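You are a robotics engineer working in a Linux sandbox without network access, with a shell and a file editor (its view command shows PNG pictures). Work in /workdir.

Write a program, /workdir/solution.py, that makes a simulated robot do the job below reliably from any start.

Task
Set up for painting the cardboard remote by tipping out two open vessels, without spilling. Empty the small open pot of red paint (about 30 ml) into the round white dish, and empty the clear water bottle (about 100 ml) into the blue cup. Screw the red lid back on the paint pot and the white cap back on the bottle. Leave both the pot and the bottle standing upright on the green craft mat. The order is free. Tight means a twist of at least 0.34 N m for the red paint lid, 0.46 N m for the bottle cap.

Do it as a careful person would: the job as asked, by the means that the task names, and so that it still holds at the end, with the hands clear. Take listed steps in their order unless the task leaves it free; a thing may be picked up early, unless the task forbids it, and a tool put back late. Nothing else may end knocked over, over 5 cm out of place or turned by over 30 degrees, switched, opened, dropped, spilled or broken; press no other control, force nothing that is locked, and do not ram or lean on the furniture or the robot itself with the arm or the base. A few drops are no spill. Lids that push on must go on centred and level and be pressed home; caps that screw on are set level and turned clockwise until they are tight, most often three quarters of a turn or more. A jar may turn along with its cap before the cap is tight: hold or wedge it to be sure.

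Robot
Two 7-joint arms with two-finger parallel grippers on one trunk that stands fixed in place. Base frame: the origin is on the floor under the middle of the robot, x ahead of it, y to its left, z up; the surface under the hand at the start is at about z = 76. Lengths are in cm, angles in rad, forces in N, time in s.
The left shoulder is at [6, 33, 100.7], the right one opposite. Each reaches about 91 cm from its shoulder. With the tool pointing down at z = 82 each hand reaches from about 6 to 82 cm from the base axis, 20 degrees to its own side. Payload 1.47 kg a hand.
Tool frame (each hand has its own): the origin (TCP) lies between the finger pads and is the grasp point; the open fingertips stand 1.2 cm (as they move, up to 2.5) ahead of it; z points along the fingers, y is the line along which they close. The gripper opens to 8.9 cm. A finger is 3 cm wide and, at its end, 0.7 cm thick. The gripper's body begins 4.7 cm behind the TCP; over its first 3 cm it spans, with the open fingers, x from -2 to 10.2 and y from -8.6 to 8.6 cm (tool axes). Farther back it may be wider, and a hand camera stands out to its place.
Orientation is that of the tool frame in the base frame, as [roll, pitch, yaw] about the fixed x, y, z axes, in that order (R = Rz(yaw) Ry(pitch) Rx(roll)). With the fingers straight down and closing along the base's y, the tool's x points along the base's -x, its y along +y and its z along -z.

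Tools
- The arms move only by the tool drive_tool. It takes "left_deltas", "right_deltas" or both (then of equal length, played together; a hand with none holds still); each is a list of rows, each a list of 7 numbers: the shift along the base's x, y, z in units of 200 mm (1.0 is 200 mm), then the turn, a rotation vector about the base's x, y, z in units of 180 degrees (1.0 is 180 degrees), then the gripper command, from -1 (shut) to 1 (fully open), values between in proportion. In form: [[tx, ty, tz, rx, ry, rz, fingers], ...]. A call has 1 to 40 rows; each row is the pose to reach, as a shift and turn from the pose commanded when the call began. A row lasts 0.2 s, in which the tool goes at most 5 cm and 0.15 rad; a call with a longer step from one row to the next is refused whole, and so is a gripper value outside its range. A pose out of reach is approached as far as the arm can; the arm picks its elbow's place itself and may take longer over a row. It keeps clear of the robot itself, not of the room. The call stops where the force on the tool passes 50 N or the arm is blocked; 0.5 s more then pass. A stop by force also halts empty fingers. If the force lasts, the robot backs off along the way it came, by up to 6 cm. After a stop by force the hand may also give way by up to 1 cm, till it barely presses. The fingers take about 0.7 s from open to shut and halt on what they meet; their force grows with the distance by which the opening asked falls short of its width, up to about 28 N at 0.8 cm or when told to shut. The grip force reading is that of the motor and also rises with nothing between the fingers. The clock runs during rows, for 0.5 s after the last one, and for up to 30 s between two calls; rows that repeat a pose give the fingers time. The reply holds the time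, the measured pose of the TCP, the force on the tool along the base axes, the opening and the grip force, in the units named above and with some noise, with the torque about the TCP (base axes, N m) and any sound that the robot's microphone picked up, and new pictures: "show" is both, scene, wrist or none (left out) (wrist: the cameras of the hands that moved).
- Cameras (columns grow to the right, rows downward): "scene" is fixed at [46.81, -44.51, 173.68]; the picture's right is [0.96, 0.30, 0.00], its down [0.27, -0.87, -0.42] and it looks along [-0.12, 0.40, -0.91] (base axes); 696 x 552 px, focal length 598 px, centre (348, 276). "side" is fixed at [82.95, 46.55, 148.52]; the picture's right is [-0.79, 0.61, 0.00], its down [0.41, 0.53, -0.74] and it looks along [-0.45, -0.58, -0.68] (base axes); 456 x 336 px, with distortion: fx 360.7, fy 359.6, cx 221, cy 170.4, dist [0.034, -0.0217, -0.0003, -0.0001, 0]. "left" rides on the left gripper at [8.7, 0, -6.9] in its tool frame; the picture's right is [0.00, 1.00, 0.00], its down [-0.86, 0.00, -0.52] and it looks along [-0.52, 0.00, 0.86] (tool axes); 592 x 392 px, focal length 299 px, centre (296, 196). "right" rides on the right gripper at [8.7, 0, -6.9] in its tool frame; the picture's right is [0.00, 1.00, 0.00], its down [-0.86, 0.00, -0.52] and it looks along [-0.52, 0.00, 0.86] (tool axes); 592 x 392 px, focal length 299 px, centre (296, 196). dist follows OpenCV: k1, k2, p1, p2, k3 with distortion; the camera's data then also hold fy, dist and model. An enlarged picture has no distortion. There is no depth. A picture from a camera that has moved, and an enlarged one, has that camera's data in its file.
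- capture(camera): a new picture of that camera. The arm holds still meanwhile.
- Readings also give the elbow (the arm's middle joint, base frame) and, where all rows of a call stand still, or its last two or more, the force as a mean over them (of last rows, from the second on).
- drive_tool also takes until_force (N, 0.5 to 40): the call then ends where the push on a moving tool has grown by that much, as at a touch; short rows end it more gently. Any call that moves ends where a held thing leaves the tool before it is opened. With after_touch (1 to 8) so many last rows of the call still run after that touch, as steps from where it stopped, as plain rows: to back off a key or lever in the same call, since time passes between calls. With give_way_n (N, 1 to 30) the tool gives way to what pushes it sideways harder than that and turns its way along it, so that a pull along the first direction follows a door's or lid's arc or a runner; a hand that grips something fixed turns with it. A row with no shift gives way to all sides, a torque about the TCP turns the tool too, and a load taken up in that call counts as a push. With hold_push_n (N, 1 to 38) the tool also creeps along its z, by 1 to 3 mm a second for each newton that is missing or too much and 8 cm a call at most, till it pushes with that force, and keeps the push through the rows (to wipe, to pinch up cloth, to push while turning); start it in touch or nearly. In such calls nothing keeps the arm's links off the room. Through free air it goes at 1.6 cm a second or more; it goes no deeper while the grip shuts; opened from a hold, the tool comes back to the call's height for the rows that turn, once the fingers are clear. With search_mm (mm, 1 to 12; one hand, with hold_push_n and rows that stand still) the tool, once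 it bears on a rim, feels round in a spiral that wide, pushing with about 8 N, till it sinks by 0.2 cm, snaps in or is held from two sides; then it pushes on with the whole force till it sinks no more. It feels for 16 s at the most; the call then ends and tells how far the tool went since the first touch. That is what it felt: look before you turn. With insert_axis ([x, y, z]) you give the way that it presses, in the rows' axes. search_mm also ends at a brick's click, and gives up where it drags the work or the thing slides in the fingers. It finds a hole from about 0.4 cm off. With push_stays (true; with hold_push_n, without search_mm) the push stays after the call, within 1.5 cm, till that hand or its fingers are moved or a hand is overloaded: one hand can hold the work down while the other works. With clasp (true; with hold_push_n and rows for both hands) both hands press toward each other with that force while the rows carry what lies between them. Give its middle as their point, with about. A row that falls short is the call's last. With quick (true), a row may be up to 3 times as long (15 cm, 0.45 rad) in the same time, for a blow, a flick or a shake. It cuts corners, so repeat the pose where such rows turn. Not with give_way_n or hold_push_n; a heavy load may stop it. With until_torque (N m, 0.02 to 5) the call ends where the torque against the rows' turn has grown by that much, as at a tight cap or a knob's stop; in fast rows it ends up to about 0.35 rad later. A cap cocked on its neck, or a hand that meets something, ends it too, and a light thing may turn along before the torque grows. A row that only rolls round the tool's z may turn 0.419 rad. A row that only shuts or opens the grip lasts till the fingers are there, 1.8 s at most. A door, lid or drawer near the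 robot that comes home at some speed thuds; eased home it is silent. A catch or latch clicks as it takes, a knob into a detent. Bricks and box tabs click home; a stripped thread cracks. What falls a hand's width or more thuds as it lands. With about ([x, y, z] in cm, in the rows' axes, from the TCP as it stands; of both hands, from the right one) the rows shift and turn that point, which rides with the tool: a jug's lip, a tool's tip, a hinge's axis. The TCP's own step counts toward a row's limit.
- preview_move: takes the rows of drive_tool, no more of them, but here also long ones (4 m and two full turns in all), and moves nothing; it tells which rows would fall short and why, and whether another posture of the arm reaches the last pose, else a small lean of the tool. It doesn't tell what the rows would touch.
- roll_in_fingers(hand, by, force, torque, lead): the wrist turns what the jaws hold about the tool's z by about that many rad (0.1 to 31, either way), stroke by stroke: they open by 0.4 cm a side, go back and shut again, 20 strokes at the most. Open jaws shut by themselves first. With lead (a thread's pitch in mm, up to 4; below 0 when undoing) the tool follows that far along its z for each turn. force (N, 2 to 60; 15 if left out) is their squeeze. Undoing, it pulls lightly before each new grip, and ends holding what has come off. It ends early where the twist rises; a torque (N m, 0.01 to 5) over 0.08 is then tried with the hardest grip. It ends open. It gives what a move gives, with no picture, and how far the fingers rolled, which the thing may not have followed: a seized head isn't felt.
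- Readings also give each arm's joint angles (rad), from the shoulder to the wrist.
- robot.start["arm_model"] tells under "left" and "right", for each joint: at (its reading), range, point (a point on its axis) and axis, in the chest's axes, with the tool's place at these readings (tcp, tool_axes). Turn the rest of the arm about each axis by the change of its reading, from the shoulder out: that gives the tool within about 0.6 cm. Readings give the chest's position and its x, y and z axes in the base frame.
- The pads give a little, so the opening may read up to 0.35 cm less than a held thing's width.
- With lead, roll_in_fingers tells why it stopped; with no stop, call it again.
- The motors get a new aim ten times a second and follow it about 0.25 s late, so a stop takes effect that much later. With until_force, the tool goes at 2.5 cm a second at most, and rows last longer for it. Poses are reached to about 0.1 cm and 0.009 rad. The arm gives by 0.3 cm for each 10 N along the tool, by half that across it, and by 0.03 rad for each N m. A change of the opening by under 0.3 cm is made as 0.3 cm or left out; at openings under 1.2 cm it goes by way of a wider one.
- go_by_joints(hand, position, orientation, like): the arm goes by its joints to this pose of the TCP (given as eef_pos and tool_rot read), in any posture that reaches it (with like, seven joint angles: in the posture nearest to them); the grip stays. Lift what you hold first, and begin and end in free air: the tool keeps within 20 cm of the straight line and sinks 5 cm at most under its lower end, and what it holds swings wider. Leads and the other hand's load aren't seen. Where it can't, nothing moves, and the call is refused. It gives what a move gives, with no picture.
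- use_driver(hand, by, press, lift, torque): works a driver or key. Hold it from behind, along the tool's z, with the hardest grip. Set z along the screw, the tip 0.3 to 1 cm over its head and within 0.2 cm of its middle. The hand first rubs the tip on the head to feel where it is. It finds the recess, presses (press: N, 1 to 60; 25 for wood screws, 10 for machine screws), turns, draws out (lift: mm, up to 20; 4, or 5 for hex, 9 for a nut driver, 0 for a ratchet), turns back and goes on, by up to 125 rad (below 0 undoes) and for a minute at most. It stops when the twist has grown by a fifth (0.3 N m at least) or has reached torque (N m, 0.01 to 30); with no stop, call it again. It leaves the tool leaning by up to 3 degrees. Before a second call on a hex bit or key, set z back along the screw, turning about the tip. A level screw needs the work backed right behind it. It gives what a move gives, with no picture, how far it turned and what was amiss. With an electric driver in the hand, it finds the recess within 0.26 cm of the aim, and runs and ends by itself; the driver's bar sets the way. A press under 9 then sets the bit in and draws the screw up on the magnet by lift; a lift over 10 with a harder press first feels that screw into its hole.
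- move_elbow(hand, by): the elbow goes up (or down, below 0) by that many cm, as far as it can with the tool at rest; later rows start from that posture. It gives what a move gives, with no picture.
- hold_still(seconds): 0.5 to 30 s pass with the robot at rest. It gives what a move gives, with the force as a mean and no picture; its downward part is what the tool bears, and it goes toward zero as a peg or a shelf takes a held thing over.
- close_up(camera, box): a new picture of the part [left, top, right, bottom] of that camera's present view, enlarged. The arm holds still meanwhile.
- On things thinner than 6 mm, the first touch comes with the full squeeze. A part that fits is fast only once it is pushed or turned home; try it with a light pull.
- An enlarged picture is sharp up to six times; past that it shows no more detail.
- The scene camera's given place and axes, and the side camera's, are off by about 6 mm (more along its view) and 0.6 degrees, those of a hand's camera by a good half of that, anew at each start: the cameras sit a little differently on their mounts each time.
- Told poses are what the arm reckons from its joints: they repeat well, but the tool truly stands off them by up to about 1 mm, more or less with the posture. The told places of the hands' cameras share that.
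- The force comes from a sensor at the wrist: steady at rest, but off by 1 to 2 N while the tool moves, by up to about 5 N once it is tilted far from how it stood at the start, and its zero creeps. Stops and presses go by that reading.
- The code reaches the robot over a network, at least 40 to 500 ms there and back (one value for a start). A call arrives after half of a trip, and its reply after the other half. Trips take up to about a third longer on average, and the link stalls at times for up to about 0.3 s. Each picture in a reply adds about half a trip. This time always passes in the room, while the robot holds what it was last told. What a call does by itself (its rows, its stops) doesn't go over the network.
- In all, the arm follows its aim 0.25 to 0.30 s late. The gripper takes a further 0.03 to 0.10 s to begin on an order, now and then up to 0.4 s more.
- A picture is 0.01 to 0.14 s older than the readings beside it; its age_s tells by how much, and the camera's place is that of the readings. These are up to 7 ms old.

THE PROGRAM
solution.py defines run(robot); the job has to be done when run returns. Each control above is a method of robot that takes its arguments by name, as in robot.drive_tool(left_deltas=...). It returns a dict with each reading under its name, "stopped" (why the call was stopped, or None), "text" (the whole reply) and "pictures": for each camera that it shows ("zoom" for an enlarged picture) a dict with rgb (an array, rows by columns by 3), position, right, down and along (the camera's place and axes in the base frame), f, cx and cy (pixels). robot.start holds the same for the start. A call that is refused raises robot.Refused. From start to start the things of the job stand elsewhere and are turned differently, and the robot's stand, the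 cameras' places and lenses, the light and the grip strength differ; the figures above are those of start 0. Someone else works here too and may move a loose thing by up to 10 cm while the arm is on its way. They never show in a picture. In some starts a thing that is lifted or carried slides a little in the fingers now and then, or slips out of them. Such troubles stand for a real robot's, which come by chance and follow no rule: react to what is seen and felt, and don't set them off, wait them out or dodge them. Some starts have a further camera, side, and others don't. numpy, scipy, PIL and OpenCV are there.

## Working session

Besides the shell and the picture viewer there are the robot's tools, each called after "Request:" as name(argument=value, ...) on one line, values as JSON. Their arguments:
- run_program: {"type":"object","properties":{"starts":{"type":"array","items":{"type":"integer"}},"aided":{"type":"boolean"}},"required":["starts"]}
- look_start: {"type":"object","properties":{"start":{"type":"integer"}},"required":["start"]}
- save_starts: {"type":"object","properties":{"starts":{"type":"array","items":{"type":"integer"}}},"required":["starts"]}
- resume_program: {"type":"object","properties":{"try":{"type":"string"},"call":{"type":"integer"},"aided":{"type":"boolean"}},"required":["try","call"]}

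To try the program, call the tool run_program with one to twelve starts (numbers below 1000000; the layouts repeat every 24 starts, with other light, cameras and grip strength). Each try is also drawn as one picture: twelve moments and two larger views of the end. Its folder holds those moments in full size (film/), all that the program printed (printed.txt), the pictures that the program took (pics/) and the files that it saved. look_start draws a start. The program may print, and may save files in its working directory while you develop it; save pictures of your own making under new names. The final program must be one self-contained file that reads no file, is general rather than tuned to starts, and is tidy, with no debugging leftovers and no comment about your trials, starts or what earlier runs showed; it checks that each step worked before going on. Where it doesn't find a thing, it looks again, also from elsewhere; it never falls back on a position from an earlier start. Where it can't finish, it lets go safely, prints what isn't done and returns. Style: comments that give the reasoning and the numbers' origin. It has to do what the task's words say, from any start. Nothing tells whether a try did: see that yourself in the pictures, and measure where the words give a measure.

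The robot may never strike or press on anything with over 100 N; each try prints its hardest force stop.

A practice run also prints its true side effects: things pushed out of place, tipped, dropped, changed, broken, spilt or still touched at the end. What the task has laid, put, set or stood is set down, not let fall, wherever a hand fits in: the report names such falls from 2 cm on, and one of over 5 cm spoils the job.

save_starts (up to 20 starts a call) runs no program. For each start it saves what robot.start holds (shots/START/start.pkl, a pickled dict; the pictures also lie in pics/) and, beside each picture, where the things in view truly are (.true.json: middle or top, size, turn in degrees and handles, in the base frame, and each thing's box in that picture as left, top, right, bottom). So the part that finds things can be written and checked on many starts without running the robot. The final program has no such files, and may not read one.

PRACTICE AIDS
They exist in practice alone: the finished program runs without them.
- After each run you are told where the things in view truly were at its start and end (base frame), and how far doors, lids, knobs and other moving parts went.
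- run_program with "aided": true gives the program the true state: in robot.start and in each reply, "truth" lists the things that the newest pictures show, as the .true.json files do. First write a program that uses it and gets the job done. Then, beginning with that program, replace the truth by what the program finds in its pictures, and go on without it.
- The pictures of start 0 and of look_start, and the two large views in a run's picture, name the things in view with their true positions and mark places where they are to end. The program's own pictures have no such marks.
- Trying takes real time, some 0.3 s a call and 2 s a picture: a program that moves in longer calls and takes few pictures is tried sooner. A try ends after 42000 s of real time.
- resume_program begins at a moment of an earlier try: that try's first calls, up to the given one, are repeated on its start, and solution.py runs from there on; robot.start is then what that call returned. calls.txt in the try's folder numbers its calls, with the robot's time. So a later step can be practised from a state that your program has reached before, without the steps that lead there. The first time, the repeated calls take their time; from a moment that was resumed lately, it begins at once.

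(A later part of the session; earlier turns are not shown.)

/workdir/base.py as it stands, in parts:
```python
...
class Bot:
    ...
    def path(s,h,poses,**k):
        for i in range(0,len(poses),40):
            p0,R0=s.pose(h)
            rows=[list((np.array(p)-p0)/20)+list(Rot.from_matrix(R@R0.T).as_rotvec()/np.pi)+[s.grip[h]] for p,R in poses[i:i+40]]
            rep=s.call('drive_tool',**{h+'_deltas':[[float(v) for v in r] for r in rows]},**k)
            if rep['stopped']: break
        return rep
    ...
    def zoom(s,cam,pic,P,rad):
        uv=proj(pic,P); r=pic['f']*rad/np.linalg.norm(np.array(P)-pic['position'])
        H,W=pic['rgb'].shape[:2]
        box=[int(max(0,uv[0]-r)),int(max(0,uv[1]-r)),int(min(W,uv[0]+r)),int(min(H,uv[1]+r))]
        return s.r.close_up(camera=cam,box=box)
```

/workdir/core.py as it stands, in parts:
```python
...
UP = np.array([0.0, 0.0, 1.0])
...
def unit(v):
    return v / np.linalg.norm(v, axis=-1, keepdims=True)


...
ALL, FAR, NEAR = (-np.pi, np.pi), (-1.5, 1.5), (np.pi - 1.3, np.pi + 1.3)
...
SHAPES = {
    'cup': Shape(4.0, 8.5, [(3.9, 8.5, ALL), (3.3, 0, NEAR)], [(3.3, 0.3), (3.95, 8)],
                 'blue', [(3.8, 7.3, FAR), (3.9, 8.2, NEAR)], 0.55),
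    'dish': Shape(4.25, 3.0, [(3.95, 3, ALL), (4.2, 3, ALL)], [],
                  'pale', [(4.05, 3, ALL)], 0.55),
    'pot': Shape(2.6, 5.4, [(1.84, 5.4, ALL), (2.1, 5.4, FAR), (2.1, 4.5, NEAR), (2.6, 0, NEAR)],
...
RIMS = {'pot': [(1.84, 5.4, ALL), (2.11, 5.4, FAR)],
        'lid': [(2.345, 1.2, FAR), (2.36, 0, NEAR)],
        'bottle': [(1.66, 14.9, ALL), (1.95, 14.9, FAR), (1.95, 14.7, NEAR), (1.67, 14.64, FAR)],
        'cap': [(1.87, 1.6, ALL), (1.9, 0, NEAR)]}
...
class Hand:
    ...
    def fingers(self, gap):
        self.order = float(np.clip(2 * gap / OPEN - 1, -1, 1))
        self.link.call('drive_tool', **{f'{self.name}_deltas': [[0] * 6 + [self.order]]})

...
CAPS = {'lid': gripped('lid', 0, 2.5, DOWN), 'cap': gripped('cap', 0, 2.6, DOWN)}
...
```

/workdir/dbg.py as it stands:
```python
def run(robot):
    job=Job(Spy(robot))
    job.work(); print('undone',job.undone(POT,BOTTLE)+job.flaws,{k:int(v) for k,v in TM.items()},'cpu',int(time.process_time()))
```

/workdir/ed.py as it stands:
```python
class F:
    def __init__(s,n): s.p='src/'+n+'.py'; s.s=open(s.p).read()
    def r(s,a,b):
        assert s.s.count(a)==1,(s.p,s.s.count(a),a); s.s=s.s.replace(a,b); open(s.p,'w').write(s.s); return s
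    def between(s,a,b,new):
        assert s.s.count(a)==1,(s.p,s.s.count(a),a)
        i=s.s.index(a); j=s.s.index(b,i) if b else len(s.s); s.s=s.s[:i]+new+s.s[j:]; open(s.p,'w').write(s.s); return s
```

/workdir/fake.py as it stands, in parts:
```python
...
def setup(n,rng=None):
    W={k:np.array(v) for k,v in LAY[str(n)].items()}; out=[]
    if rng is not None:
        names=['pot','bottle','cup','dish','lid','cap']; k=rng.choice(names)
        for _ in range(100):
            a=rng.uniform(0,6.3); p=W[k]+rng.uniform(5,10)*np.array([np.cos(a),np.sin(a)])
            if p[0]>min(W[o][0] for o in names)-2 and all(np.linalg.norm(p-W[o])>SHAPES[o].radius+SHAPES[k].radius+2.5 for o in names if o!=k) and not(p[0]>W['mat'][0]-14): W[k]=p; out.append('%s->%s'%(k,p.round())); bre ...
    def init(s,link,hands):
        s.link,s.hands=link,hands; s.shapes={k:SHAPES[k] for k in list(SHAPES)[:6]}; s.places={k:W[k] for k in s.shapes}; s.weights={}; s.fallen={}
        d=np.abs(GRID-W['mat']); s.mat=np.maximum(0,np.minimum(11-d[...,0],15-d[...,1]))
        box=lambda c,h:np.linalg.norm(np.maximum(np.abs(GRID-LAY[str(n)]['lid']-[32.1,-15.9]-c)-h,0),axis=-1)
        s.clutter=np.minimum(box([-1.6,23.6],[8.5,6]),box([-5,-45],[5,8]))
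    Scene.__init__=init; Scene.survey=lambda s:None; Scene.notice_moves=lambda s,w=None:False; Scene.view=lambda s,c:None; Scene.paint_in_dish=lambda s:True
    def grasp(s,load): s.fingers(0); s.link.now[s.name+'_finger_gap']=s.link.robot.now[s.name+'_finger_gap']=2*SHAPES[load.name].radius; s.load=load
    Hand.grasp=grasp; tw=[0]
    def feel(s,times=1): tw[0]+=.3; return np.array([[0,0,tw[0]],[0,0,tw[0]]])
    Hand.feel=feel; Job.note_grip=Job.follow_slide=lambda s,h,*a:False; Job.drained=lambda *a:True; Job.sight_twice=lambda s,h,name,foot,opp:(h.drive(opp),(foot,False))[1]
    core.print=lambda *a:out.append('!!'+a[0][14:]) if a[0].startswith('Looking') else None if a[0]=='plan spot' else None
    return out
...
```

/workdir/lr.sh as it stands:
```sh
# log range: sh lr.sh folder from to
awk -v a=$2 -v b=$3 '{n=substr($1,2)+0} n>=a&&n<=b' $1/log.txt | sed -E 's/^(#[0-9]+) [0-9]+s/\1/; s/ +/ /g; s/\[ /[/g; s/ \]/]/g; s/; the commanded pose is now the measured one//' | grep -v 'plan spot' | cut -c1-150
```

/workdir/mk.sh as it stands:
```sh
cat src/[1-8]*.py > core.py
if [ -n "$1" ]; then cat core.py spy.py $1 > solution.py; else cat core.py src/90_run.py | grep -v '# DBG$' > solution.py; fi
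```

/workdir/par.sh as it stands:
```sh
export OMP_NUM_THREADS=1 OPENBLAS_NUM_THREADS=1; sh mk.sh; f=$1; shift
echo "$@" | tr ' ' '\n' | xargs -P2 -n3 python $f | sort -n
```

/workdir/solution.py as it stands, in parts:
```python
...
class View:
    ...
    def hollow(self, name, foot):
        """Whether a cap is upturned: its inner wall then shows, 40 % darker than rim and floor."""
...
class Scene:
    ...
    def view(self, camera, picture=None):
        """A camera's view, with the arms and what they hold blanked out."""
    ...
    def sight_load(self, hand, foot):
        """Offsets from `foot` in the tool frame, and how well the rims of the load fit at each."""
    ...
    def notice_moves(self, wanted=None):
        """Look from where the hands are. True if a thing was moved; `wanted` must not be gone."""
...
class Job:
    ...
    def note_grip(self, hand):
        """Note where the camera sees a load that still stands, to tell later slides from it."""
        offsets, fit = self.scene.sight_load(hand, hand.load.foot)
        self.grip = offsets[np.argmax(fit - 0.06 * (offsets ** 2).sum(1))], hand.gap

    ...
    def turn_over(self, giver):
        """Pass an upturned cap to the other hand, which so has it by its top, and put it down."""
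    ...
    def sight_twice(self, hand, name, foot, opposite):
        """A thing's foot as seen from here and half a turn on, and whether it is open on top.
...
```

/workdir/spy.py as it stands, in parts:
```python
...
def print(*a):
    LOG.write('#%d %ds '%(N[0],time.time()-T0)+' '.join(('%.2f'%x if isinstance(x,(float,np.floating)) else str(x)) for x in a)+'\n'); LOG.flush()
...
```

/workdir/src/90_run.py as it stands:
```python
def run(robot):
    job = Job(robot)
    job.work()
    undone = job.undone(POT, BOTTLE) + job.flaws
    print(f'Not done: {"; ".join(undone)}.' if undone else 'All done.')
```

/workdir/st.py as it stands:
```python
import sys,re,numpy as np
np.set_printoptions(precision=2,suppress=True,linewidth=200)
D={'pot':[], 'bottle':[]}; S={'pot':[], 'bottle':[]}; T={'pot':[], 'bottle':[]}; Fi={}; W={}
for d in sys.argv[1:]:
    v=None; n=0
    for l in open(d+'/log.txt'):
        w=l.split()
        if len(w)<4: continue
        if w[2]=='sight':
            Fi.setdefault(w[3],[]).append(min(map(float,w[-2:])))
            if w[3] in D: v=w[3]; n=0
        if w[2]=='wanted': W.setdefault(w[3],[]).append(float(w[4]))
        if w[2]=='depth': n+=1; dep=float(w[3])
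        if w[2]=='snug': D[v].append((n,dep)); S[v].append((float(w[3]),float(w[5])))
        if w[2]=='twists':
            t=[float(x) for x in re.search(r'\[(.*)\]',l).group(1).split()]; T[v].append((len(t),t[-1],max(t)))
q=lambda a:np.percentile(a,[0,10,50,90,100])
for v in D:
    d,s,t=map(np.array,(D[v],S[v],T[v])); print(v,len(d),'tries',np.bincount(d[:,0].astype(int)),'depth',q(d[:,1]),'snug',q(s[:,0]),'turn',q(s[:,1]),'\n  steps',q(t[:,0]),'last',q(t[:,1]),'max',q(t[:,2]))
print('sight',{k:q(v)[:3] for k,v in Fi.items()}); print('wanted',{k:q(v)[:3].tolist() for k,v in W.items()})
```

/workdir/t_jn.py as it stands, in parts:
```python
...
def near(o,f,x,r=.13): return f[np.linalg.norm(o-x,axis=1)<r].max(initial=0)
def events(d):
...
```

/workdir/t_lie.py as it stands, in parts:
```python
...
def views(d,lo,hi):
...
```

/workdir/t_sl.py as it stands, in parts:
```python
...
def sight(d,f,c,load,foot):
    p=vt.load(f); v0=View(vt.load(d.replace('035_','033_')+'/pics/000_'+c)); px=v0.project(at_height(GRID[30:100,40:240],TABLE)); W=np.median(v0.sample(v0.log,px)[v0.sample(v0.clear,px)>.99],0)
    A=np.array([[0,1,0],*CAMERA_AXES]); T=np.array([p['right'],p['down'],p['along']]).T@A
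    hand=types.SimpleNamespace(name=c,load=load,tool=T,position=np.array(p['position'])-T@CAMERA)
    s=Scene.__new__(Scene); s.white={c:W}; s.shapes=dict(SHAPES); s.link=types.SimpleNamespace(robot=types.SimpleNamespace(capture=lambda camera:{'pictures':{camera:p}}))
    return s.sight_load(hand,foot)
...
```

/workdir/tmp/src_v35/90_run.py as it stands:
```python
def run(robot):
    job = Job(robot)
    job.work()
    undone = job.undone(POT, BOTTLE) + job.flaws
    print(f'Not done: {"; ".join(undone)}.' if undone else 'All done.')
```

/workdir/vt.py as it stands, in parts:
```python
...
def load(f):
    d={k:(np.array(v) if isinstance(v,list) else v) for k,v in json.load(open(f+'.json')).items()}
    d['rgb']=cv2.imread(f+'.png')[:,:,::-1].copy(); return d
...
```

```bash
cd /workdir && cat > t_j4.py <<'E'
from t_jn import *
for d in sys.argv[1:]:
  for name in ('cap','lid'):
    E=[e for e in events(d) if e[0]==name]; S=[]; last=None
    for l in open(d+'/log.txt'):
        m=re.search(r'sight %s \[.*\] \[(.*)\] \[(.*)\] (\S+) (\S+)'%name,l)
        if m: last=[np.fromstring(m[1],sep=' '),np.fromstring(m[2],sep=' ')],[float(m[3]),float(m[4])]
        if 'in hand '+name in l: S.append(last)
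    for (n,a,f0n,_),(n,b,f1n,true),(feet,sizes) in zip(E,E[1:],S):
        if not a or b: continue
        c=f0n.split('_')[-1]; load=CAPS[name]; k=int(os.path.basename(f0n)[:3])
        z=vt.load([f for f in sorted(glob.glob(d+'/pics/*zoom.png')) if int(os.path.basename(f)[:3])<k][-1][:-4]); eye=np.array(z['position'])
        mid=sum(feet)/2; x=unit((eye-mid)*[1,1,0]); T=np.array([x,np.cross(-UP,x),-UP]).T
        ex=(eye+(feet[1]-eye)/np.mean(sizes)-mid)@T
        o0,f0=sight(d,f0n,c,load,load.foot+ex); row='%s %s %d true %.2f ex %s'%(name,d[5:],k,np.linalg.norm(true),np.round(ex,1))
        for pr in (.25,):
            bb=o0[np.argmax(f0-pr*(o0**2).sum(1))]
            o,f1=sight(d,f1n,c,load,load.foot+ex+bb); i=np.argmax(f1-.1*np.linalg.norm(o[:,:2],axis=1))
            al=f1[i]>.1+1.3*near(o,f1,0)
            row+=' | %s %s %.2f/%.2f %.2f/%.2f'%('ALARM' if al else '-    ',np.round(bb,1),near(o0,f0,bb),near(o0,f0,bb+o[i]),f1[i],near(o,f1,0))
        if name=='cap' or al or np.linalg.norm(true) or np.linalg.norm(bb)>.3: print(row,flush=True)
E
sh par.sh t_j4.py runs/029_* runs/030_* runs/031_* runs/034_* runs/035_* | sed 's/  */ /g; s/_start/_/; s/0\./\./g' | cut -c1-170
```

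```text
cap 029_56 257 true .00 ex [ .5 .6 -1.2] | - [ .2 -.2 -.1] .36/.13 .36/.26
cap 029_57 263 true .00 ex [-.1 .2 . ] | - [-.1 . .2] .36/.36 .59/.59
cap 029_58 262 true .00 ex [ .1 -.1 -.1] | - [-. . .2] .42/.42 .51/.51
cap 029_59 291 true .30 ex [ . -.2 .1] | - [-.1 .1 .2] .46/.41 .55/.40
cap 029_60 196 true .35 ex [ .1 -. . ] | ALARM [-.1 .1 .2] .39/.26 .50/.15
cap 029_60 254 true .00 ex [ .1 -. . ] | - [-. .2 .1] .24/.25 .46/.40
cap 029_60 459 true .00 ex [ . -. .1] | - [-.4 .1 .2] .49/.40 .51/.46
cap 029_61 343 true .00 ex [-.5 . .5] | - [-.2 .1 .2] .45/.41 .52/.52
cap 029_62 245 true .00 ex [ .1 -. -.3] | - [-.1 . .2] .42/.44 .52/.49
cap 029_63 273 true .27 ex [ .3 -. -.1] | - [ .2 -.2 -.2] .39/.26 .38/.28
cap 029_64 264 true .00 ex [ .2 -. -.4] | - [-. . .2] .45/.41 .52/.49
cap 029_65 286 true .00 ex [-.3 -.1 .1] | - [-. .1 .1] .43/.44 .57/.57
cap 029_66 280 true .00 ex [ .4 -. -.4] | - [-.1 . .2] .40/.39 .47/.47
cap 029_67 270 true .00 ex [ .5 .2 -.6] | - [-.1 . .2] .41/.41 .53/.53
cap 031_68 231 true .80 ex [-.2 -.1 . ] | ALARM [. . .] .38/.14 .43/.08
cap 031_68 288 true .00 ex [-.1 -.1 -.1] | - [-.1 . .2] .40/.40 .45/.43
cap 031_69 237 true .82 ex [ . .1 -.1] | ALARM [-.1 . .2] .40/.15 .57/.02
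cap 031_69 295 true .00 ex [ . .1 -.1] | - [.1 . . ] .45/.45 .48/.43
cap 031_70 276 true .00 ex [ .3 -.2 -.9] | - [-. . .2] .47/.47 .50/.50
cap 031_71 243 true .00 ex [.1 . .5] | - [-.2 -.1 .3] .51/.50 .49/.49
cap 031_72 322 true .00 ex [ .7 . -.1] | - [-.1 . .2] .40/.40 .56/.56
cap 031_73 233 true .00 ex [-.1 -.1 .6] | - [-.2 . .2] .39/.38 .61/.61
cap 031_74 272 true .27 ex [ .4 .1 -.4] | ALARM [.1 . .1] .49/.22 .47/.19
cap 031_74 326 true .00 ex [ .3 .1 -.3] | - [.2 . . ] .28/.26 .57/.56
cap 031_75 223 true .41 ex [-.1 . .1] | ALARM [-.1 . .1] .38/.28 .39/.21
cap 031_75 281 true .00 ex [-. -. .] | - [-.2 . .3] .46/.44 .50/.50
cap 031_76 234 true .00 ex [-. -.2 .4] | - [.1 .1 .1] .42/.42 .44/.38
cap 031_77 277 true .00 ex [-.3 .2 .7] | - [-.1 . .1] .38/.38 .53/.54
cap 031_78 258 true .30 ex [ .1 -.1 .4] | - [-.2 .1 .2] .45/.43 .44/.44
cap 031_79 285 true .00 ex [ . -.2 .4] | - [.1 .1 . ] .45/.07 .40/.27
cap 034_101 294 true .28 ex [-.1 -.1 -.3] | - [-. . .1] .43/.33 .52/.51
cap 034_102 270 true .00 ex [-.2 .2 .7] | - [-.2 . .2] .37/.40 .42/.40
cap 034_102 327 true .00 ex [-.3 .2 .8] | - [-.2 . .2] .41/.41 .46/.46
cap 034_68 295 true .52 ex [-.1 -.1 -.1] | ALARM [-.1 . .2] .40/.29 .44/.16
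cap 034_68 349 true .00 ex [-.1 -.1 . ] | - [-.2 .1 .1] .73/.73 .46/.46
cap 034_68 403 true .00 ex [-.1 -.1 . ] | - [-.2 .1 .1] .75/.75 .48/.48
cap 034_68 457 true .00 ex [-.1 -.1 . ] | - [. .1 . ] .67/.65 .45/.40
cap 034_76 246 true .00 ex [-.1 -.3 .5] | - [-.1 . .2] .41/.41 .47/.47
cap 034_87 248 true .00 ex [-.2 -. .5] | - [-. .1 .1] .39/.39 .52/.50
cap 034_92 242 true .00 ex [-.2 -.5 .5] | - [-.2 . .2] .40/.40 .50/.51
cap 034_96 290 true .00 ex [-.3 -.4 .3] | - [-.1 . .2] .44/.44 .50/.50
cap 034_98 291 true .00 ex [-.2 .1 -.4] | - [-.1 . .2] .47/.47 .51/.49
cap 035_92 281 true .70 ex [-.2 -.5 .5] | ALARM [-. . .1] .40/.17 .66/.12
cap 035_92 333 true .00 ex [-.3 -.5 .5] | - [.2 .2 . ] .32/.27 .48/.31
cap 035_92 386 true .68 ex [-.2 -.5 .4] | ALARM [-.1 . .2] .47/.11 .68/.15
cap 035_92 438 true .00 ex [-.3 -.5 .5] | ALARM [.1 .2 .1] .28/.24 .46/.28
cap 035_92 491 true .00 ex [-.3 -.5 .6] | - [-.1 .1 .2] .50/.50 .53/.53
```

```bash
cd /workdir && python - <<'E'
s=open('t_j4.py').read()
i=s.index("        o0,f0=sight")
s=s[:i]+'''        o0,f0=sight(d,f0n,c,load,load.foot+ex); o,f1=sight(d,f1n,c,load,load.foot+ex)
        np.savez('tmp/jn/%s_%s_%d'%(name,d[5:],k),o=o.astype('f4'),f0=f0.astype('f4'),f1=f1.astype('f4'),true=true,ex=ex)
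'''
open('t_j5.py','w').write(s)
E
mkdir -p tmp/jn; sh par.sh t_j5.py runs/029_* runs/030_* runs/031_* runs/034_* runs/035_*
cat > t_j6.py <<'E'
import numpy as np,glob
np.set_printoptions(precision=2,suppress=True,linewidth=200)
for name in ('cap','lid'):
  D=[dict(np.load(f),n=f[11:-4]) for f in sorted(glob.glob('tmp/jn/%s*'%name))]
  o=D[0]['o']; nrm=lambda x:np.linalg.norm(x,axis=-1)
  B=np.array([o[np.argmax(d['f1']-.25*nrm(o)**2)] for d in D if not nrm(d['true'])]); print(name,len(D),'resid',B.mean(0),B.std(0))
  for lab,pr,c,r,wy in (('first .25',.25,None,.13,0),('first .6',.6,None,.13,0),('none r.2',0,[0,0,0],.2,0),('none r.25',0,[0,0,0],.25,0),('none r.3',0,[0,0,0],.3,0),('none c',0,B.mean(0),.13,0),('first .25 y',.25,None,.13,.4),('none r.2 y',0,[0,0,0],.2,.4),('none r.25 y',0,[0,0,0],.25,.4),('none c y',0,B.mean(0),.13,.4)):
    M=[];T=[]
    for d in D:
        b=o[np.argmax(d['f0']-pr*nrm(o)**2)] if c is None else np.array(c); f=d['f1']
        g=f-.1*nrm((o-b)[:,:2])-wy*np.abs((o-b)[:,1]); i=np.argmax(g); m=f[i]-.1-1.3*f[nrm(o-b)<r].max()
        (T.append((round(float(nrm(d['true'])),2),round(float(m),2))) if nrm(d['true']) else M.append(m))
    print('%-12s'%lab,np.sort(M)[-5:],' '.join('%.1f:%.2f'%t for t in sorted(T)))
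E
python t_j6.py
```

```text
cap 47 resid [-0.15  0.    0.15] [0.06 0.04 0.08]
first .25    [-0.15 -0.07 -0.06 -0.02  0.  ] 0.3:-0.09 0.3:0.12 0.3:-0.24 0.3:-0.23 0.3:-0.07 0.3:0.21 0.4:0.01 0.5:0.14 0.7:0.39 0.7:0.40 0.8:0.23 0.8:0.44
first .6     [-0.15 -0.06 -0.04 -0.02  0.  ] 0.3:0.03 0.3:0.12 0.3:-0.24 0.3:-0.23 0.3:-0.07 0.3:0.15 0.4:0.02 0.5:0.14 0.7:0.39 0.7:0.40 0.8:0.23 0.8:0.44
none r.2     [-0.17 -0.17 -0.16 -0.15 -0.07] 0.3:-0.25 0.3:-0.16 0.3:-0.26 0.3:-0.26 0.3:-0.21 0.3:-0.06 0.4:-0.11 0.5:0.02 0.7:0.33 0.7:0.38 0.8:0.21 0.8:0.40
none r.25    [-0.2  -0.2  -0.17 -0.17 -0.07] 0.3:-0.25 0.3:-0.20 0.3:-0.26 0.3:-0.26 0.3:-0.23 0.3:-0.21 0.4:-0.20 0.5:-0.10 0.7:0.20 0.7:0.30 0.8:0.20 0.8:0.35
none r.3     [-0.21 -0.2  -0.2  -0.17 -0.08] 0.3:-0.25 0.3:-0.20 0.3:-0.26 0.3:-0.27 0.3:-0.23 0.3:-0.25 0.4:-0.22 0.5:-0.22 0.7:0.03 0.7:0.16 0.8:0.19 0.8:0.32
none c       [-0.21 -0.2  -0.2  -0.17 -0.09] 0.3:-0.16 0.3:-0.12 0.3:-0.24 0.3:-0.27 0.3:-0.23 0.3:0.03 0.4:0.01 0.5:0.07 0.7:0.47 0.7:0.46 0.8:0.23 0.8:0.45
first .25 y  [-0.15 -0.1  -0.06 -0.02  0.  ] 0.3:-0.18 0.3:0.12 0.3:-0.24 0.3:-0.23 0.3:-0.07 0.3:0.21 0.4:0.01 0.5:0.14 0.7:0.39 0.7:0.40 0.8:0.23 0.8:0.44
none r.2 y   [-0.17 -0.17 -0.16 -0.15 -0.1 ] 0.3:-0.25 0.3:-0.16 0.3:-0.26 0.3:-0.26 0.3:-0.21 0.3:-0.07 0.4:-0.11 0.5:0.02 0.7:0.33 0.7:0.38 0.8:0.21 0.8:0.40
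none r.25 y  [-0.2  -0.2  -0.17 -0.17 -0.1 ] 0.3:-0.25 0.3:-0.20 0.3:-0.26 0.3:-0.26 0.3:-0.23 0.3:-0.22 0.4:-0.20 0.5:-0.10 0.7:0.20 0.7:0.30 0.8:0.20 0.8:0.35
none c y     [-0.21 -0.2  -0.2  -0.17 -0.11] 0.3:-0.16 0.3:-0.12 0.3:-0.24 0.3:-0.27 0.3:-0.23 0.3:0.01 0.4:0.01 0.5:0.07 0.7:0.47 0.7:0.46 0.8:0.23 0.8:0.45
lid 33 resid [ 0.1  -0.    0.08] [0.06 0.02 0.07]
first .25    [-0.32 -0.32 -0.32 -0.32 -0.3 ] 
first .6     [-0.32 -0.32 -0.32 -0.32 -0.3 ] 
none r.2     [-0.32 -0.32 -0.31 -0.3  -0.28] 
none r.25    [-0.32 -0.32 -0.32 -0.32 -0.3 ] 
none r.3     [-0.32 -0.32 -0.32 -0.32 -0.32] 
none c       [-0.32 -0.32 -0.32 -0.3  -0.3 ] 
first .25 y  [-0.32 -0.32 -0.32 -0.32 -0.3 ] 
none r.2 y   [-0.32 -0.32 -0.31 -0.3  -0.28] 
none r.25 y  [-0.32 -0.32 -0.32 -0.32 -0.3 ] 
none c y     [-0.32 -0.32 -0.32 -0.3  -0.3 ] 
```

```bash
cd /workdir && cat > tmp/e36.py <<'E'
import sys; sys.path.insert(0,'.')
from ed import F
F('20_vision').between("# What a hand's camera sees of its load.","# A vessel on its side",'''# What a hand's camera sees of its load. The cap gives by 0.3 mm a side in the fingers. Into the
# pot the camera looks straight down, and its rim is the lightest ring.
HELD = {name: SHAPES[name]._replace(arcs=arcs, wall=[], usual=1) for name, arcs in RIMS.items()}
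HELD['cap'] = HELD['cap']._replace(arcs=[(1.84, 1.6, ALL), (1.87, 0, NEAR)])
HELD['pot'] = HELD['pot']._replace(arcs=[(1.84, 5.4, ALL), (2.11, 5.4, ALL)],
                                   colour='lightest', tints=[(1.98, 5.4, ALL)])
''')
E
python tmp/e36.py; sh par.sh t_j5.py runs/029_* runs/030_* runs/031_* runs/034_* runs/035_*
sed -i "s/for lab,pr,c,r,wy in .*/for lab,pr,c,r,wy in (('r.13',0,[0,0,0],.13,0),('r.15',0,[0,0,0],.15,0),('r.17',0,[0,0,0],.17,0),('r.13y',0,[0,0,0],.13,.4)):/" t_j6.py; python t_j6.py; grep -h "gap" runs/035_start92/log.txt | head -2
```

```text
cap 47 resid [-0.06 -0.    0.07] [0.06 0.04 0.09]
r.13         [-0.22 -0.2  -0.19 -0.18 -0.06] 0.3:-0.21 0.3:-0.12 0.3:-0.26 0.3:-0.27 0.3:-0.22 0.3:0.04 0.4:0.01 0.5:0.10 0.7:0.48 0.7:0.47 0.8:0.22 0.8:0.46
r.15         [-0.23 -0.21 -0.2  -0.19 -0.08] 0.3:-0.21 0.3:-0.12 0.3:-0.26 0.3:-0.27 0.3:-0.23 0.3:0.04 0.4:0.01 0.5:0.10 0.7:0.45 0.7:0.45 0.8:0.22 0.8:0.46
r.17         [-0.23 -0.21 -0.2  -0.19 -0.08] 0.3:-0.23 0.3:-0.14 0.3:-0.26 0.3:-0.27 0.3:-0.23 0.3:0.00 0.4:0.00 0.5:0.07 0.7:0.45 0.7:0.45 0.8:0.22 0.8:0.45
r.13y        [-0.23 -0.2  -0.19 -0.19 -0.08] 0.3:-0.21 0.3:-0.12 0.3:-0.26 0.3:-0.27 0.3:-0.22 0.3:0.04 0.4:0.01 0.5:0.10 0.7:0.48 0.7:0.47 0.8:0.22 0.8:0.46
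lid 33 resid [ 0.1  -0.    0.08] [0.06 0.02 0.07]
r.13         [-0.18 -0.13 -0.11 -0.01  0.04] 
r.15         [-0.18 -0.13 -0.11 -0.01  0.01] 
r.17         [-0.18 -0.16 -0.11 -0.03 -0.02] 
r.13y        [-0.18 -0.13 -0.11 -0.01  0.04] 
#6 125s gap 4.07 [26.1   8.09 81.43 -2.27  0.64 -0.  ]
#7 126s grip pot gap -1.03
```

```bash
cd /workdir && sed -i "s/for lab,pr,c,r,wy in .*/for lab,pr,c,r,wy in (('r.185',0,[0,0,0],.185,0),('r.2',0,[0,0,0],.2,0),('r.23',0,[0,0,0],.23,0),('first 1',1,None,.13,0),('first 2',2,None,.13,0),('first 3',3,None,.13,0)):/" t_j6.py; python t_j6.py
```

```text
cap 47 resid [-0.06 -0.    0.07] [0.06 0.04 0.09]
r.185        [-0.24 -0.23 -0.21 -0.19 -0.12] 0.3:-0.24 0.3:-0.21 0.3:-0.26 0.3:-0.27 0.3:-0.23 0.3:-0.11 0.4:-0.13 0.5:-0.03 0.7:0.39 0.7:0.42 0.8:0.22 0.8:0.43
r.2          [-0.24 -0.23 -0.21 -0.19 -0.12] 0.3:-0.25 0.3:-0.21 0.3:-0.26 0.3:-0.27 0.3:-0.23 0.3:-0.11 0.4:-0.13 0.5:-0.03 0.7:0.36 0.7:0.39 0.8:0.22 0.8:0.42
r.23         [-0.24 -0.24 -0.22 -0.21 -0.12] 0.3:-0.25 0.3:-0.21 0.3:-0.26 0.3:-0.27 0.3:-0.23 0.3:-0.25 0.4:-0.22 0.5:-0.14 0.7:0.30 0.7:0.34 0.8:0.22 0.8:0.42
first 1      [-0.21 -0.21 -0.2  -0.12 -0.06] 0.3:0.02 0.3:0.11 0.3:-0.04 0.3:-0.23 0.3:-0.07 0.3:0.19 0.4:0.01 0.5:0.15 0.7:0.41 0.7:0.41 0.8:0.22 0.8:0.46
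first 2      [-0.23 -0.23 -0.21 -0.19 -0.12] 0.3:0.02 0.3:0.08 0.3:-0.26 0.3:-0.23 0.3:-0.07 0.3:0.19 0.4:0.01 0.5:0.15 0.7:0.41 0.7:0.41 0.8:0.22 0.8:0.46
first 3      [-0.23 -0.23 -0.21 -0.19 -0.12] 0.3:-0.04 0.3:0.02 0.3:-0.26 0.3:-0.23 0.3:-0.07 0.3:0.04 0.4:0.01 0.5:0.15 0.7:0.41 0.7:0.41 0.8:0.22 0.8:0.46
lid 33 resid [ 0.1  -0.    0.08] [0.06 0.02 0.07]
r.185        [-0.32 -0.32 -0.3  -0.28 -0.24] 
r.2          [-0.32 -0.32 -0.31 -0.3  -0.28] 
r.23         [-0.32 -0.32 -0.32 -0.31 -0.3 ] 
first 1      [-0.32 -0.32 -0.32 -0.32 -0.3 ] 
first 2      [-0.32 -0.32 -0.32 -0.32 -0.3 ] 
first 3      [-0.32 -0.32 -0.32 -0.32 -0.3 ] 
```

```bash
cd /workdir && cat > tmp/e37.py <<'E'
import sys; sys.path.insert(0,'.')
from ed import F
j=F('60_job')
j.between("    def note_grip(self, hand):","    def follow_slide",'''    def note_grip(self, hand, bias=0.0, doubt=1.0):
        """Note where the camera sees a load that still stands, to tell later slides from it.

        The camera's error is expected within about `doubt` of `bias`.
        """
        offsets, fit = self.scene.sight_load(hand, hand.load.foot + bias)
        best = np.argmax(fit - 0.06 * ((offsets / doubt) ** 2).sum(1))
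        self.grip = bias + offsets[best], hand.gap
        print('in hand', hand.load.name, offsets[best], fit.max())  # DBG

''')
j.r("foot, upturned = self.sight_twice(hand, load.name, expected, second)","foot, bias, upturned = self.sight_twice(hand, load.name, expected, second)")
j.r("""            if not upturned or height:
                return
            self.turn_over(hand)
""","""            if height:
                return
            if not upturned:                 # in the hand's shadow a cap shows worse than close up
                self.note_grip(hand, bias, 0.18)
                return
            self.turn_over(hand)
""")
j.r('''        """A thing's foot as seen from here and half a turn on, and whether it is open on top.

        The two looks err in opposite directions, so their mean is free of the camera's error.
''','''        """A thing's foot, the camera's error in the tool frame, and whether the top is open.

        Looks from here and from half a turn on err in opposite directions; their mean is true.
''')
j.r("            return None, False\n","            return None, None, False\n")
j.r("""        return (under + (sum(feet) - 2 * under) / sum(sizes),
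                all(view.hollow(name, seen) for view, seen in zip(views, feet)))
""","""        foot, eye = under + (sum(feet) - 2 * under) / sum(sizes), views[1].eye
        return (foot, (eye + (feet[1] - eye) / np.mean(sizes) - foot) @ hand.tool,
                all(view.hollow(name, seen) for view, seen in zip(views, feet)))
""")
j.r("""        scene = self.scene
        self.note_grip(hand)
        scene.notice_moves()
""","""        scene = self.scene
        scene.notice_moves()
""")
E
python tmp/e37.py && sed -i 's/(foot,False))\[1\]/(foot,0,False))[1]/' fake.py && sh par.sh fake.py $(seq 0 47) | awk '{print $2}' | sort | uniq -c; awk 'length>100' solution.py; sh mk.sh dbg.py
```

```text
     48 OK
```

Request:
run_program(starts=[92,68,74,102,56,60,69,79], aided=true)

```text
start 92: the program ran to its end; ended at 482 s after 281 calls; force stops 0; side effects: none; picture: runs/036_start92/film.png
truly, at the start (base frame, cm): red paint pot middle [45.1, 26.3, 78.7], turned -95.0 degrees; mixing dish middle [26.2, -4.3, 77.5], turned -19.0 degrees; green craft mat top [53.4, 2.9, 76.3], turned 8.0 degrees; water bottle middle [41.3, -15.2, 84.4], turned 164.0 degrees; brush water cup middle [28.1, -18.0, 80.3], turned -89.0 degrees; bottle cap middle [52.0, -23.4, 76.8], turned -90.0 degrees; red paint lid middle [29.1, 16.7, 76.6], turned -90.0 degrees; green craft mat middle [53.4, 2.9, 76.1], turned 7.0 degrees; remote shell middle [60.2, -43.0, 77.7], turned -69.0 degrees; card offcut middle [55.8, 23.0, 76.5], turned 40.0 degrees; cover panel middle [57.7, -43.4, 76.1], turned -69.0 degrees; open glue tube middle [52.4, -48.8, 76.3], turned 158.0 degrees; card offcut middle [54.8, 27.1, 76.5], turned -65.0 degrees; card offcut middle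 [59.9, 22.7, 76.5], turned -20.0 degrees; scrap tray middle [59.2, 25.1, 77.5], turned -90.0 degrees; card offcut middle [58.0, 26.3, 76.5], turned -110.0 degrees
truly, at the end (base frame, cm): red paint pot middle [41.8, 9.2, 79.0], turned 137.0 degrees; mixing dish middle [26.2, -4.3, 77.5], turned -19.0 degrees; green craft mat top [53.4, 2.9, 76.3], turned 8.0 degrees; water bottle middle [43.6, -3.8, 84.7], turned 125.0 degrees; brush water cup middle [28.1, -18.0, 80.3], turned -89.0 degrees; bottle cap middle [43.6, -3.8, 92.7], turned 143.0 degrees; red paint lid middle [41.8, 9.2, 81.5], turned 56.0 degrees; card offcut middle [54.8, 27.1, 76.5], turned -65.0 degrees; card offcut middle [55.8, 23.0, 76.5], turned 40.0 degrees; card offcut middle [58.0, 26.3, 76.5], turned -110.0 degrees; scrap tray middle [59.2, 25.1, 77.5], turned -90.0 degrees; remote shell middle [60.2, -43.0, 77.7], turned -69.0 degrees

start 68: the program ran to its end; ended at 574 s after 272 calls; force stops 0; side effects: none; picture: runs/036_start68/film.png
truly, at the start (base frame, cm): red paint pot middle [45.1, 26.3, 78.7], turned -95.0 degrees; mixing dish middle [26.2, -4.3, 77.5], turned -19.0 degrees; green craft mat top [53.4, 2.9, 76.3], turned 8.0 degrees; water bottle middle [41.3, -15.2, 84.4], turned 164.0 degrees; brush water cup middle [28.1, -18.0, 80.3], turned -89.0 degrees; red paint lid middle [29.1, 16.7, 76.6], turned -90.0 degrees; card offcut middle [55.8, 23.0, 76.5], turned 40.0 degrees; card offcut middle [54.8, 27.1, 76.5], turned -65.0 degrees; scrap tray middle [59.2, 25.1, 77.5], turned -90.0 degrees; card offcut middle [58.0, 26.3, 76.5], turned -110.0 degrees; card offcut middle [59.9, 22.7, 76.5], turned -20.0 degrees; green craft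 mat middle [53.4, 2.9, 76.1], turned 7.0 degrees; card offcut middle [61.4, 27.5, 76.5], turned 10.0 degrees; card offcut middle [63.0, 24.6, 76.5], turned 125.0 degrees; bottle cap middle [52.0, -23.4, 76.8], turned -90.0 degrees; sanding block middle [73.7, 26.0, 77.5], turned -85.0 degrees
truly, at the end (base frame, cm): red paint pot middle [41.7, 8.9, 79.0], turned 102.0 degrees; mixing dish middle [26.2, -4.3, 77.5], turned -19.0 degrees; green craft mat top [53.4, 2.9, 76.3], turned 8.0 degrees; water bottle middle [43.7, -4.5, 84.7], turned 125.0 degrees; brush water cup middle [28.1, -18.0, 80.3], turned -89.0 degrees; bottle cap middle [43.7, -4.5, 92.7], turned 141.0 degrees; red paint lid middle [41.7, 8.9, 81.5], turned 49.0 degrees; card offcut middle [54.8, 27.1, 76.5], turned -65.0 degrees; card offcut middle [55.8, 23.0, 76.5], turned 40.0 degrees; card offcut middle [58.0, 26.3, 76.5], turned -110.0 degrees; scrap tray middle [59.2, 25.1, 77.5], turned -90.0 degrees; open glue tube middle [52.4, -48.8, 76.3], turned 158.0 degrees; remote shell middle [60.2, -43.0, 77.7], turned -69.0 degrees

start 74: the program ran to its end; ended at 567 s after 317 calls; force stops 0; side effects: none; picture: runs/036_start74/film.png
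truly, at the start (base frame, cm): red paint pot middle [32.7, 28.3, 78.7], turned -124.0 degrees; mixing dish middle [41.5, -3.1, 77.5], turned 92.0 degrees; green craft mat top [69.9, 6.5, 76.3], turned -84.0 degrees; water bottle middle [45.8, -28.2, 84.4], turned 165.0 degrees; brush water cup middle [47.7, -13.9, 80.3], turned -44.0 degrees; red paint lid middle [36.1, 18.2, 76.6], turned -84.0 degrees
truly, at the end (base frame, cm): red paint pot middle [62.6, 12.0, 79.0], turned -147.0 degrees; mixing dish middle [41.5, -3.1, 77.5], turned 92.0 degrees; green craft mat top [70.0, 6.6, 76.3], turned -84.0 degrees; water bottle middle [64.6, -3.8, 84.7], turned 95.0 degrees; brush water cup middle [47.7, -13.9, 80.3], turned -44.0 degrees; bottle cap middle [64.6, -3.8, 92.7], turned 146.0 degrees; card offcut middle [60.5, 31.2, 76.5], turned -59.0 degrees

start 102: the program ran to its end; ended at 600 s after 301 calls; force stops 0; side effects: none; picture: runs/036_start102/film.png
truly, at the start (base frame, cm): red paint pot middle [29.5, 6.1, 78.7], turned -166.0 degrees; mixing dish middle [40.6, 7.1, 77.5], turned -1.0 degrees; green craft mat top [62.2, -1.9, 76.3], turned -96.0 degrees; water bottle middle [39.6, -38.7, 84.4], turned -154.0 degrees; brush water cup middle [25.5, -19.5, 80.3], turned -23.0 degrees; red paint lid middle [31.3, 16.1, 76.6], turned -96.0 degrees; bottle cap middle [50.3, -25.9, 76.8], turned -96.0 degrees; card offcut middle [58.5, 19.9, 76.5], turned 34.0 degrees; green craft mat middle [62.2, -1.9, 76.1], turned -97.0 degrees; card offcut middle [57.8, 24.1, 76.5], turned -71.0 degrees; card offcut middle [62.5, 19.2, 76.5], turned -26.0 degrees; scrap tray middle [61.9, 21.7, 77.5], turned -96.0 degrees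; card offcut middle [60.9, 23.0, 76.5], turned -116.0 degrees; remote shell middle [56.7, -46.1, 77.7], turned -74.0 degrees; cover panel middle [54.1, -46.4, 76.1], turned -74.0 degrees; open glue tube middle [48.4, -51.3, 76.3], turned 153.0 degrees
truly, at the end (base frame, cm): red paint pot middle [55.8, 9.6, 79.0], turned 129.0 degrees; mixing dish middle [40.6, 7.1, 77.5], turned -1.0 degrees; green craft mat top [62.2, -1.9, 76.3], turned -96.0 degrees; water bottle middle [64.9, -13.0, 84.7], turned -175.0 degrees; brush water cup middle [25.5, -19.5, 80.3], turned -23.0 degrees; bottle cap middle [64.9, -13.0, 92.7], turned 123.0 degrees; red paint lid middle [55.8, 9.6, 81.5], turned 74.0 degrees; card offcut middle [57.8, 24.1, 76.5], turned -71.0 degrees; remote shell middle [56.7, -46.1, 77.7], turned -74.0 degrees; cover panel middle [54.1, -46.4, 76.1], turned -74.0 degrees; open glue tube middle [48.4, -51.3, 76.3], turned 153.0 degrees

start 56: the program ran to its end; ended at 479 s after 274 calls; force stops 0; side effects: none; picture: runs/036_start56/film.png
truly, at the start (base frame, cm): red paint pot middle [47.7, 16.3, 78.7], turned -152.0 degrees; mixing dish middle [38.0, -7.8, 77.5], turned -139.0 degrees; green craft mat top [63.3, -4.7, 76.3], turned -93.0 degrees; water bottle middle [27.6, -41.5, 84.4], turned 79.0 degrees; brush water cup middle [27.3, -24.1, 80.3], turned 109.0 degrees; card offcut middle [58.5, 16.9, 76.5], turned 37.0 degrees; card offcut middle [62.6, 16.4, 76.5], turned -23.0 degrees; scrap tray middle [61.9, 18.9, 77.5], turned -93.0 degrees; card offcut middle [57.6, 21.1, 76.5], turned -68.0 degrees; card offcut middle [60.7, 20.1, 76.5], turned -113.0 degrees; card offcut middle [65.7, 18.2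, 76.5], turned 122.0 degrees; green craft mat middle [63.3, -4.7, 76.1], turned -94.0 degrees; card offcut middle [64.2, 21.2, 76.5], turned 7.0 degrees; red paint lid middle [31.5, 11.7, 76.6], turned -93.0 degrees; sanding block middle [76.4, 19.2, 77.5], turned -88.0 degrees; pencil middle [77.6, 0.6, 76.4], turned -91.0 degrees
truly, at the end (base frame, cm): red paint pot middle [56.8, 2.2, 79.0], turned 130.0 degrees; mixing dish middle [38.0, -7.8, 77.5], turned -139.0 degrees; green craft mat top [63.3, -4.7, 76.3], turned -93.0 degrees; water bottle middle [63.9, -15.4, 84.7], turned -7.0 degrees; brush water cup middle [27.3, -24.1, 80.3], turned 109.0 degrees; bottle cap middle [63.9, -15.4, 92.7], turned 118.0 degrees; card offcut middle [57.6, 21.1, 76.5], turned -68.0 degrees

start 60: the program ran to its end; ended at 558 s after 276 calls; force stops 0; side effects: none; picture: runs/036_start60/film.png
truly, at the start (base frame, cm): red paint pot middle [42.4, 28.6, 78.7], turned 91.0 degrees; mixing dish middle [32.4, 31.5, 77.5], turned 86.0 degrees; green craft mat top [62.4, 8.2, 76.3], turned -87.0 degrees; water bottle middle [37.0, -15.4, 84.4], turned -75.0 degrees; brush water cup middle [33.2, -3.6, 80.3], turned -62.0 degrees; red paint lid middle [29.0, 21.2, 76.6], turned -87.0 degrees; bottle cap middle [54.4, -17.3, 76.8], turned -87.0 degrees; card offcut middle [55.3, 29.2, 76.5], turned 43.0 degrees; card offcut middle [53.9, 33.2, 76.5], turned -62.0 degrees; card offcut middle [59.4, 29.2, 76.5], turned -17.0 degrees; scrap tray middle [58.5, 31.5, 77.5], turned -87.0 degrees; card offcut middle [57.2, 32.6, 76.5], turned -107.0 degrees; green craft mat middle [62.4, 8.2, 76.1], turned -88.0 degrees
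truly, at the end (base frame, cm): red paint pot middle [55.2, 16.1, 79.0], turned -13.0 degrees; mixing dish middle [32.4, 31.5, 77.5], turned 86.0 degrees; green craft mat top [62.4, 8.2, 76.3], turned -87.0 degrees; water bottle middle [56.8, -2.5, 84.7], turned 175.0 degrees; brush water cup middle [33.2, -3.6, 80.3], turned -62.0 degrees; red paint lid middle [55.2, 16.1, 81.5], turned 122.0 degrees; bottle cap middle [56.8, -2.5, 92.7], turned 152.0 degrees; card offcut middle [53.9, 33.2, 76.5], turned -62.0 degrees; card offcut middle [55.3, 29.2, 76.5], turned 43.0 degrees; card offcut middle [57.2, 32.6, 76.5], turned -107.0 degrees; scrap tray middle [58.5, 31.5, 77.5], turned -87.0 degrees; card offcut middle [59.4, 29.2, 76.5], turned -17.0 degrees; open glue tube middle [56.4, -42.7, 76.3], turned 162.0 degrees; card offcut middle [60.5, 34.0, 76.5], turned 13.0 degrees

start 69: the program ran to its end; ended at 516 s after 274 calls; force stops 0; side effects: none; picture: runs/036_start69/film.png
truly, at the start (base frame, cm): red paint pot middle [55.8, 25.1, 78.7], turned 49.0 degrees; mixing dish middle [38.0, 3.9, 77.5], turned 174.0 degrees; green craft mat top [70.4, -2.9, 76.3], turned -95.0 degrees; water bottle middle [32.9, -44.0, 84.4], turned 149.0 degrees; brush water cup middle [39.1, -19.2, 80.3], turned -13.0 degrees; red paint lid middle [39.3, 14.9, 76.6], turned -95.0 degrees
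truly, at the end (base frame, cm): red paint pot middle [64.0, 5.1, 79.0], turned -17.0 degrees; mixing dish middle [38.0, 3.9, 77.5], turned 174.0 degrees; green craft mat top [70.4, -2.9, 76.3], turned -95.0 degrees; water bottle middle [63.1, -12.7, 84.7], turned 79.0 degrees; brush water cup middle [39.1, -19.2, 80.3], turned -13.0 degrees; bottle cap middle [63.1, -12.7, 92.7], turned 148.0 degrees

start 79: the program ran to its end; ended at 670 s after 329 calls; force stops 0; side effects: none; picture: runs/036_start79/film.png
truly, at the start (base frame, cm): red paint pot middle [33.7, 30.4, 78.7], turned 51.0 degrees; mixing dish middle [43.8, 16.1, 77.5], turned 6.0 degrees; green craft mat top [63.3, -0.3, 76.3], turned -95.0 degrees; water bottle middle [40.5, -44.4, 84.4], turned 163.0 degrees; brush water cup middle [42.7, -17.1, 80.3], turned -162.0 degrees; red paint lid middle [32.1, 17.3, 76.6], turned -95.0 degrees; bottle cap middle [51.8, -24.4, 76.8], turned -95.0 degrees
truly, at the end (base frame, cm): red paint pot middle [60.1, 6.5, 79.0], turned 5.0 degrees; mixing dish middle [43.8, 16.1, 77.5], turned 6.0 degrees; green craft mat top [63.3, -0.3, 76.3], turned -95.0 degrees; water bottle middle [57.9, -8.2, 84.7], turned 117.0 degrees; brush water cup middle [42.7, -17.1, 80.3], turned -162.0 degrees; bottle cap middle [57.9, -8.2, 92.7], turned 95.0 degrees; card offcut middle [58.5, 25.7, 76.5], turned -70.0 degrees; remote shell middle [58.5, -44.6, 77.7], turned -73.0 degrees; open glue tube middle [50.3, -49.9, 76.3], turned 154.0 degrees; cover panel middle [55.9, -44.8, 76.1], turned -74.0 degrees
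truly, parts that move: glue timer dial turns from 0 (shut) to 355 (open) degrees: 0 at the start, 0 to 0 on the way, 0 at the end
```

```bash
cd /workdir && sh mk.sh && md5sum solution.py && cp solution.py tmp/solution_v37.py && rm -rf tmp/src_v37 && cp -r src tmp/src_v37; for d in runs/036_*; do echo "== $d"; grep -hE "Looking|SLID|undone \[.+\] |STOP|sound|in hand (cap|lid)|true (cap|lid) (left|right) .* -> (left|right) \[ ?-?0" $d/log.txt | cut -d' ' -f3- | tr -s ' ' | cut -c1-110 | tr '\n' ';'; echo; done; python st.py runs/036_* | cut -c1-200
```

```text
bc7d87e2619567b51663370dc19fbd44  solution.py
== runs/036_start102
Looking again: the left hand did not reach its goal.;in hand lid [-0.08 0.08 0. ] 0.92;in hand lid [-0. -0.08 0.16] 0.79 0.78; true lid right [ 3.22 -0.04 0.7 ] -> left [-0.04 0.09 2.05] tilt 0 yaw 73.00;in hand cap [0. 0. 0.] 0.40;in hand cap [-0.08 0. -0.08] 0.43 0.43;
== runs/036_start56
in hand lid [-0.08 0. 0. ] 0.91;in hand lid [ 0. -0.08 0. ] 0.77 0.77; true lid right [3.33 0.03 0.69] -> left [0.08 0.02 1.89] tilt 1 yaw 60.00;in hand cap [-0. 0. 0.08] 0.38;in hand cap [-0.16 0. 0.16] 0.38 0.37;
== runs/036_start60
in hand lid [-0.08 0. 0. ] 0.94;in hand lid [ 0. -0.08 0. ] 0.78 0.78; true lid right [3.34 0.02 0.65] -> left [0.1 0.06 1.99] tilt 0 yaw 122.00;in hand cap [0. 0.08 0. ] 0.41;in hand cap [-0.08 -0.08 0.08] 0.54 0.52;
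== runs/036_start68
in hand lid [-0.08 0. 0. ] 0.92;in hand lid [-0.08 0. 0.08] 0.78 0.78; true lid right [ 3.3 -0.01 0.57] -> left [ 0.02 -0.01 1.77] tilt 1 yaw 48.00;in hand cap [0. 0.08 0. ] 0.41;in hand cap [ 0. -0.08 -0.08] 0.44 0.44;
== runs/036_start69
in hand lid [-0.08 0. 0. ] 0.94;in hand lid [-0. 0. 0.08] 0.74 0.74; true lid right [3.2 0.03 0.76] -> left [ 0.07 -0. 1.99] tilt 0 yaw 33.00;in hand cap [0. 0. 0.] 0.42;in hand cap [ 0. 0. -0.24] 0.46 0.36; true cap right [0.04 0.01 1.79] -> right [0.02 0.02 1.52] tilt 0 yaw 126.00;
== runs/036_start74
in hand lid [0. 0. 0.] 0.87;in hand lid [0. 0.08 0. ] 0.72 0.72;Looking again: the right hand did not reach its goal.; true lid right [3.29 0.04 0.59] -> left [ 0. -0.04 1.89] tilt 1 yaw 52.00;in hand cap [0.08 0. 0. ] 0.48;in hand cap [0. 0. 0.] 0.53 0.54;
== runs/036_start79
in hand lid [0. 0. 0.] 0.88;in hand lid [0. 0.08 0. ] 0.77 0.77; true lid right [ 3.21 -0.07 0.68] -> left [-0.05 -0.06 1.78] tilt 1 yaw 34.00;Looking again: there is no room on the mat to close the bottle.;in hand cap [-0.08 0. 0. ] 0.37;in hand cap [-0.08 0. 0. ] 0.52 0.52;
== runs/036_start92
in hand lid [-0.08 0.08 0. ] 0.89;in hand lid [ 0. -0.08 -0.08] 0.73 0.73; true lid right [ 3.34 -0.02 0.73] -> left [ 0.05 -0.01 1.95] tilt 1 yaw 55.00;SLID [-0.59 0. -0.16];in hand cap [0. 0.08 0. ] 0.41;in hand cap [-0.08 -0.08 0. ] 0.53 0.53;
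pot 8 tries [0 6 2] depth [0.52 0.54 0.58 0.6  0.6 ] snug [0.7  0.76 0.83 0.85 0.85] turn [320. 320. 320. 320. 320.] 
  steps [4.  4.  5.  6.3 7. ] last [0.48 0.48 0.49 0.53 0.53] max [0.48 0.48 0.49 0.53 0.53]
bottle 8 tries [0 7 1] depth [0.91 0.92 0.93 1.03 1.17] snug [1.18 1.18 1.19 1.3  1.45] turn [319.26 319.78 320.   320.   320.  ] 
  steps [4.  4.  5.  5.3 6. ] last [0.65 0.65 0.7  0.72 0.72] max [0.65 0.65 0.7  0.72 0.72]
sight {'lid': array([0.71, 0.79, 0.86]), 'pot': array([0.83, 0.85, 0.93]), 'cap': array([0.54, 0.57, 0.61]), 'bottle': array([0.68, 0.69, 0.74])}
wanted {'pot': [0.58, 0.782, 0.96], 'dish': [0.83, 0.837, 0.985], 'lid': [0.65, 0.6849999999999999, 0.86], 'bottle': [0.64, 0.702, 0.85], 'cup': [0.96, 1.008, 1.06], 'cap': [0.51, 0.524, 0.595]}
```

```bash
cd /workdir && grep -n "no room" runs/036_start79/log.txt; sh lr.sh runs/036_start79 148 245 | grep -v "wanted" | cut -c1-150
```

```text
71:#197 1326s Looking again: there is no room on the mat to close the bottle.
#152 survey pot 0.2 cup 0.4 cap 0.3 dish 0.3 bottle 0.4 mat area 648 real 996
#152 plan pour 0.92 heads 50.00 160.00
#169 true bottle world [40.5 -44.4 84.4] -> right [0.29 -0.02 0.38] tilt 0 yaw 163.00
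#170 in hand bottle [-0.04 -0.24 0.89] 0.56
#174 plan pour 0.93 heads 50.00 160.00
#176 in hand bottle [-0.08 0. 0.01] 0.64 0.64
#176 grip bottle gap 0.00
#192 lighter 0.57
#193 in hand bottle [-0.01 0.08 -0.08] 0.64 0.64
#193 grip bottle gap 0.00
#197 Looking again: there is no room on the mat to close the bottle.
#205 true bottle right [0.29 -0.02 0.38] -> world [40.5 -44.2 84.4] tilt 0 yaw 143.00
#208 plan delivered at z 89.58 to [40.22 -44.4 84.08 0.52 0.14 0.]
#222 survey pot 0.3 cup 0.3 cap 0.3 dish 0.3 bottle 0.4 mat area 648 real 1445
#239 true bottle world [40.5 -44.2 84.4] -> right [0.35 -0.07 0.38] tilt 0 yaw 144.00
#240 in hand bottle [0.05 -0.24 0.96] 0.54
#241 in hand bottle [0. 0. 0.] 0.54 0.54
#241 grip bottle gap 0.00
```

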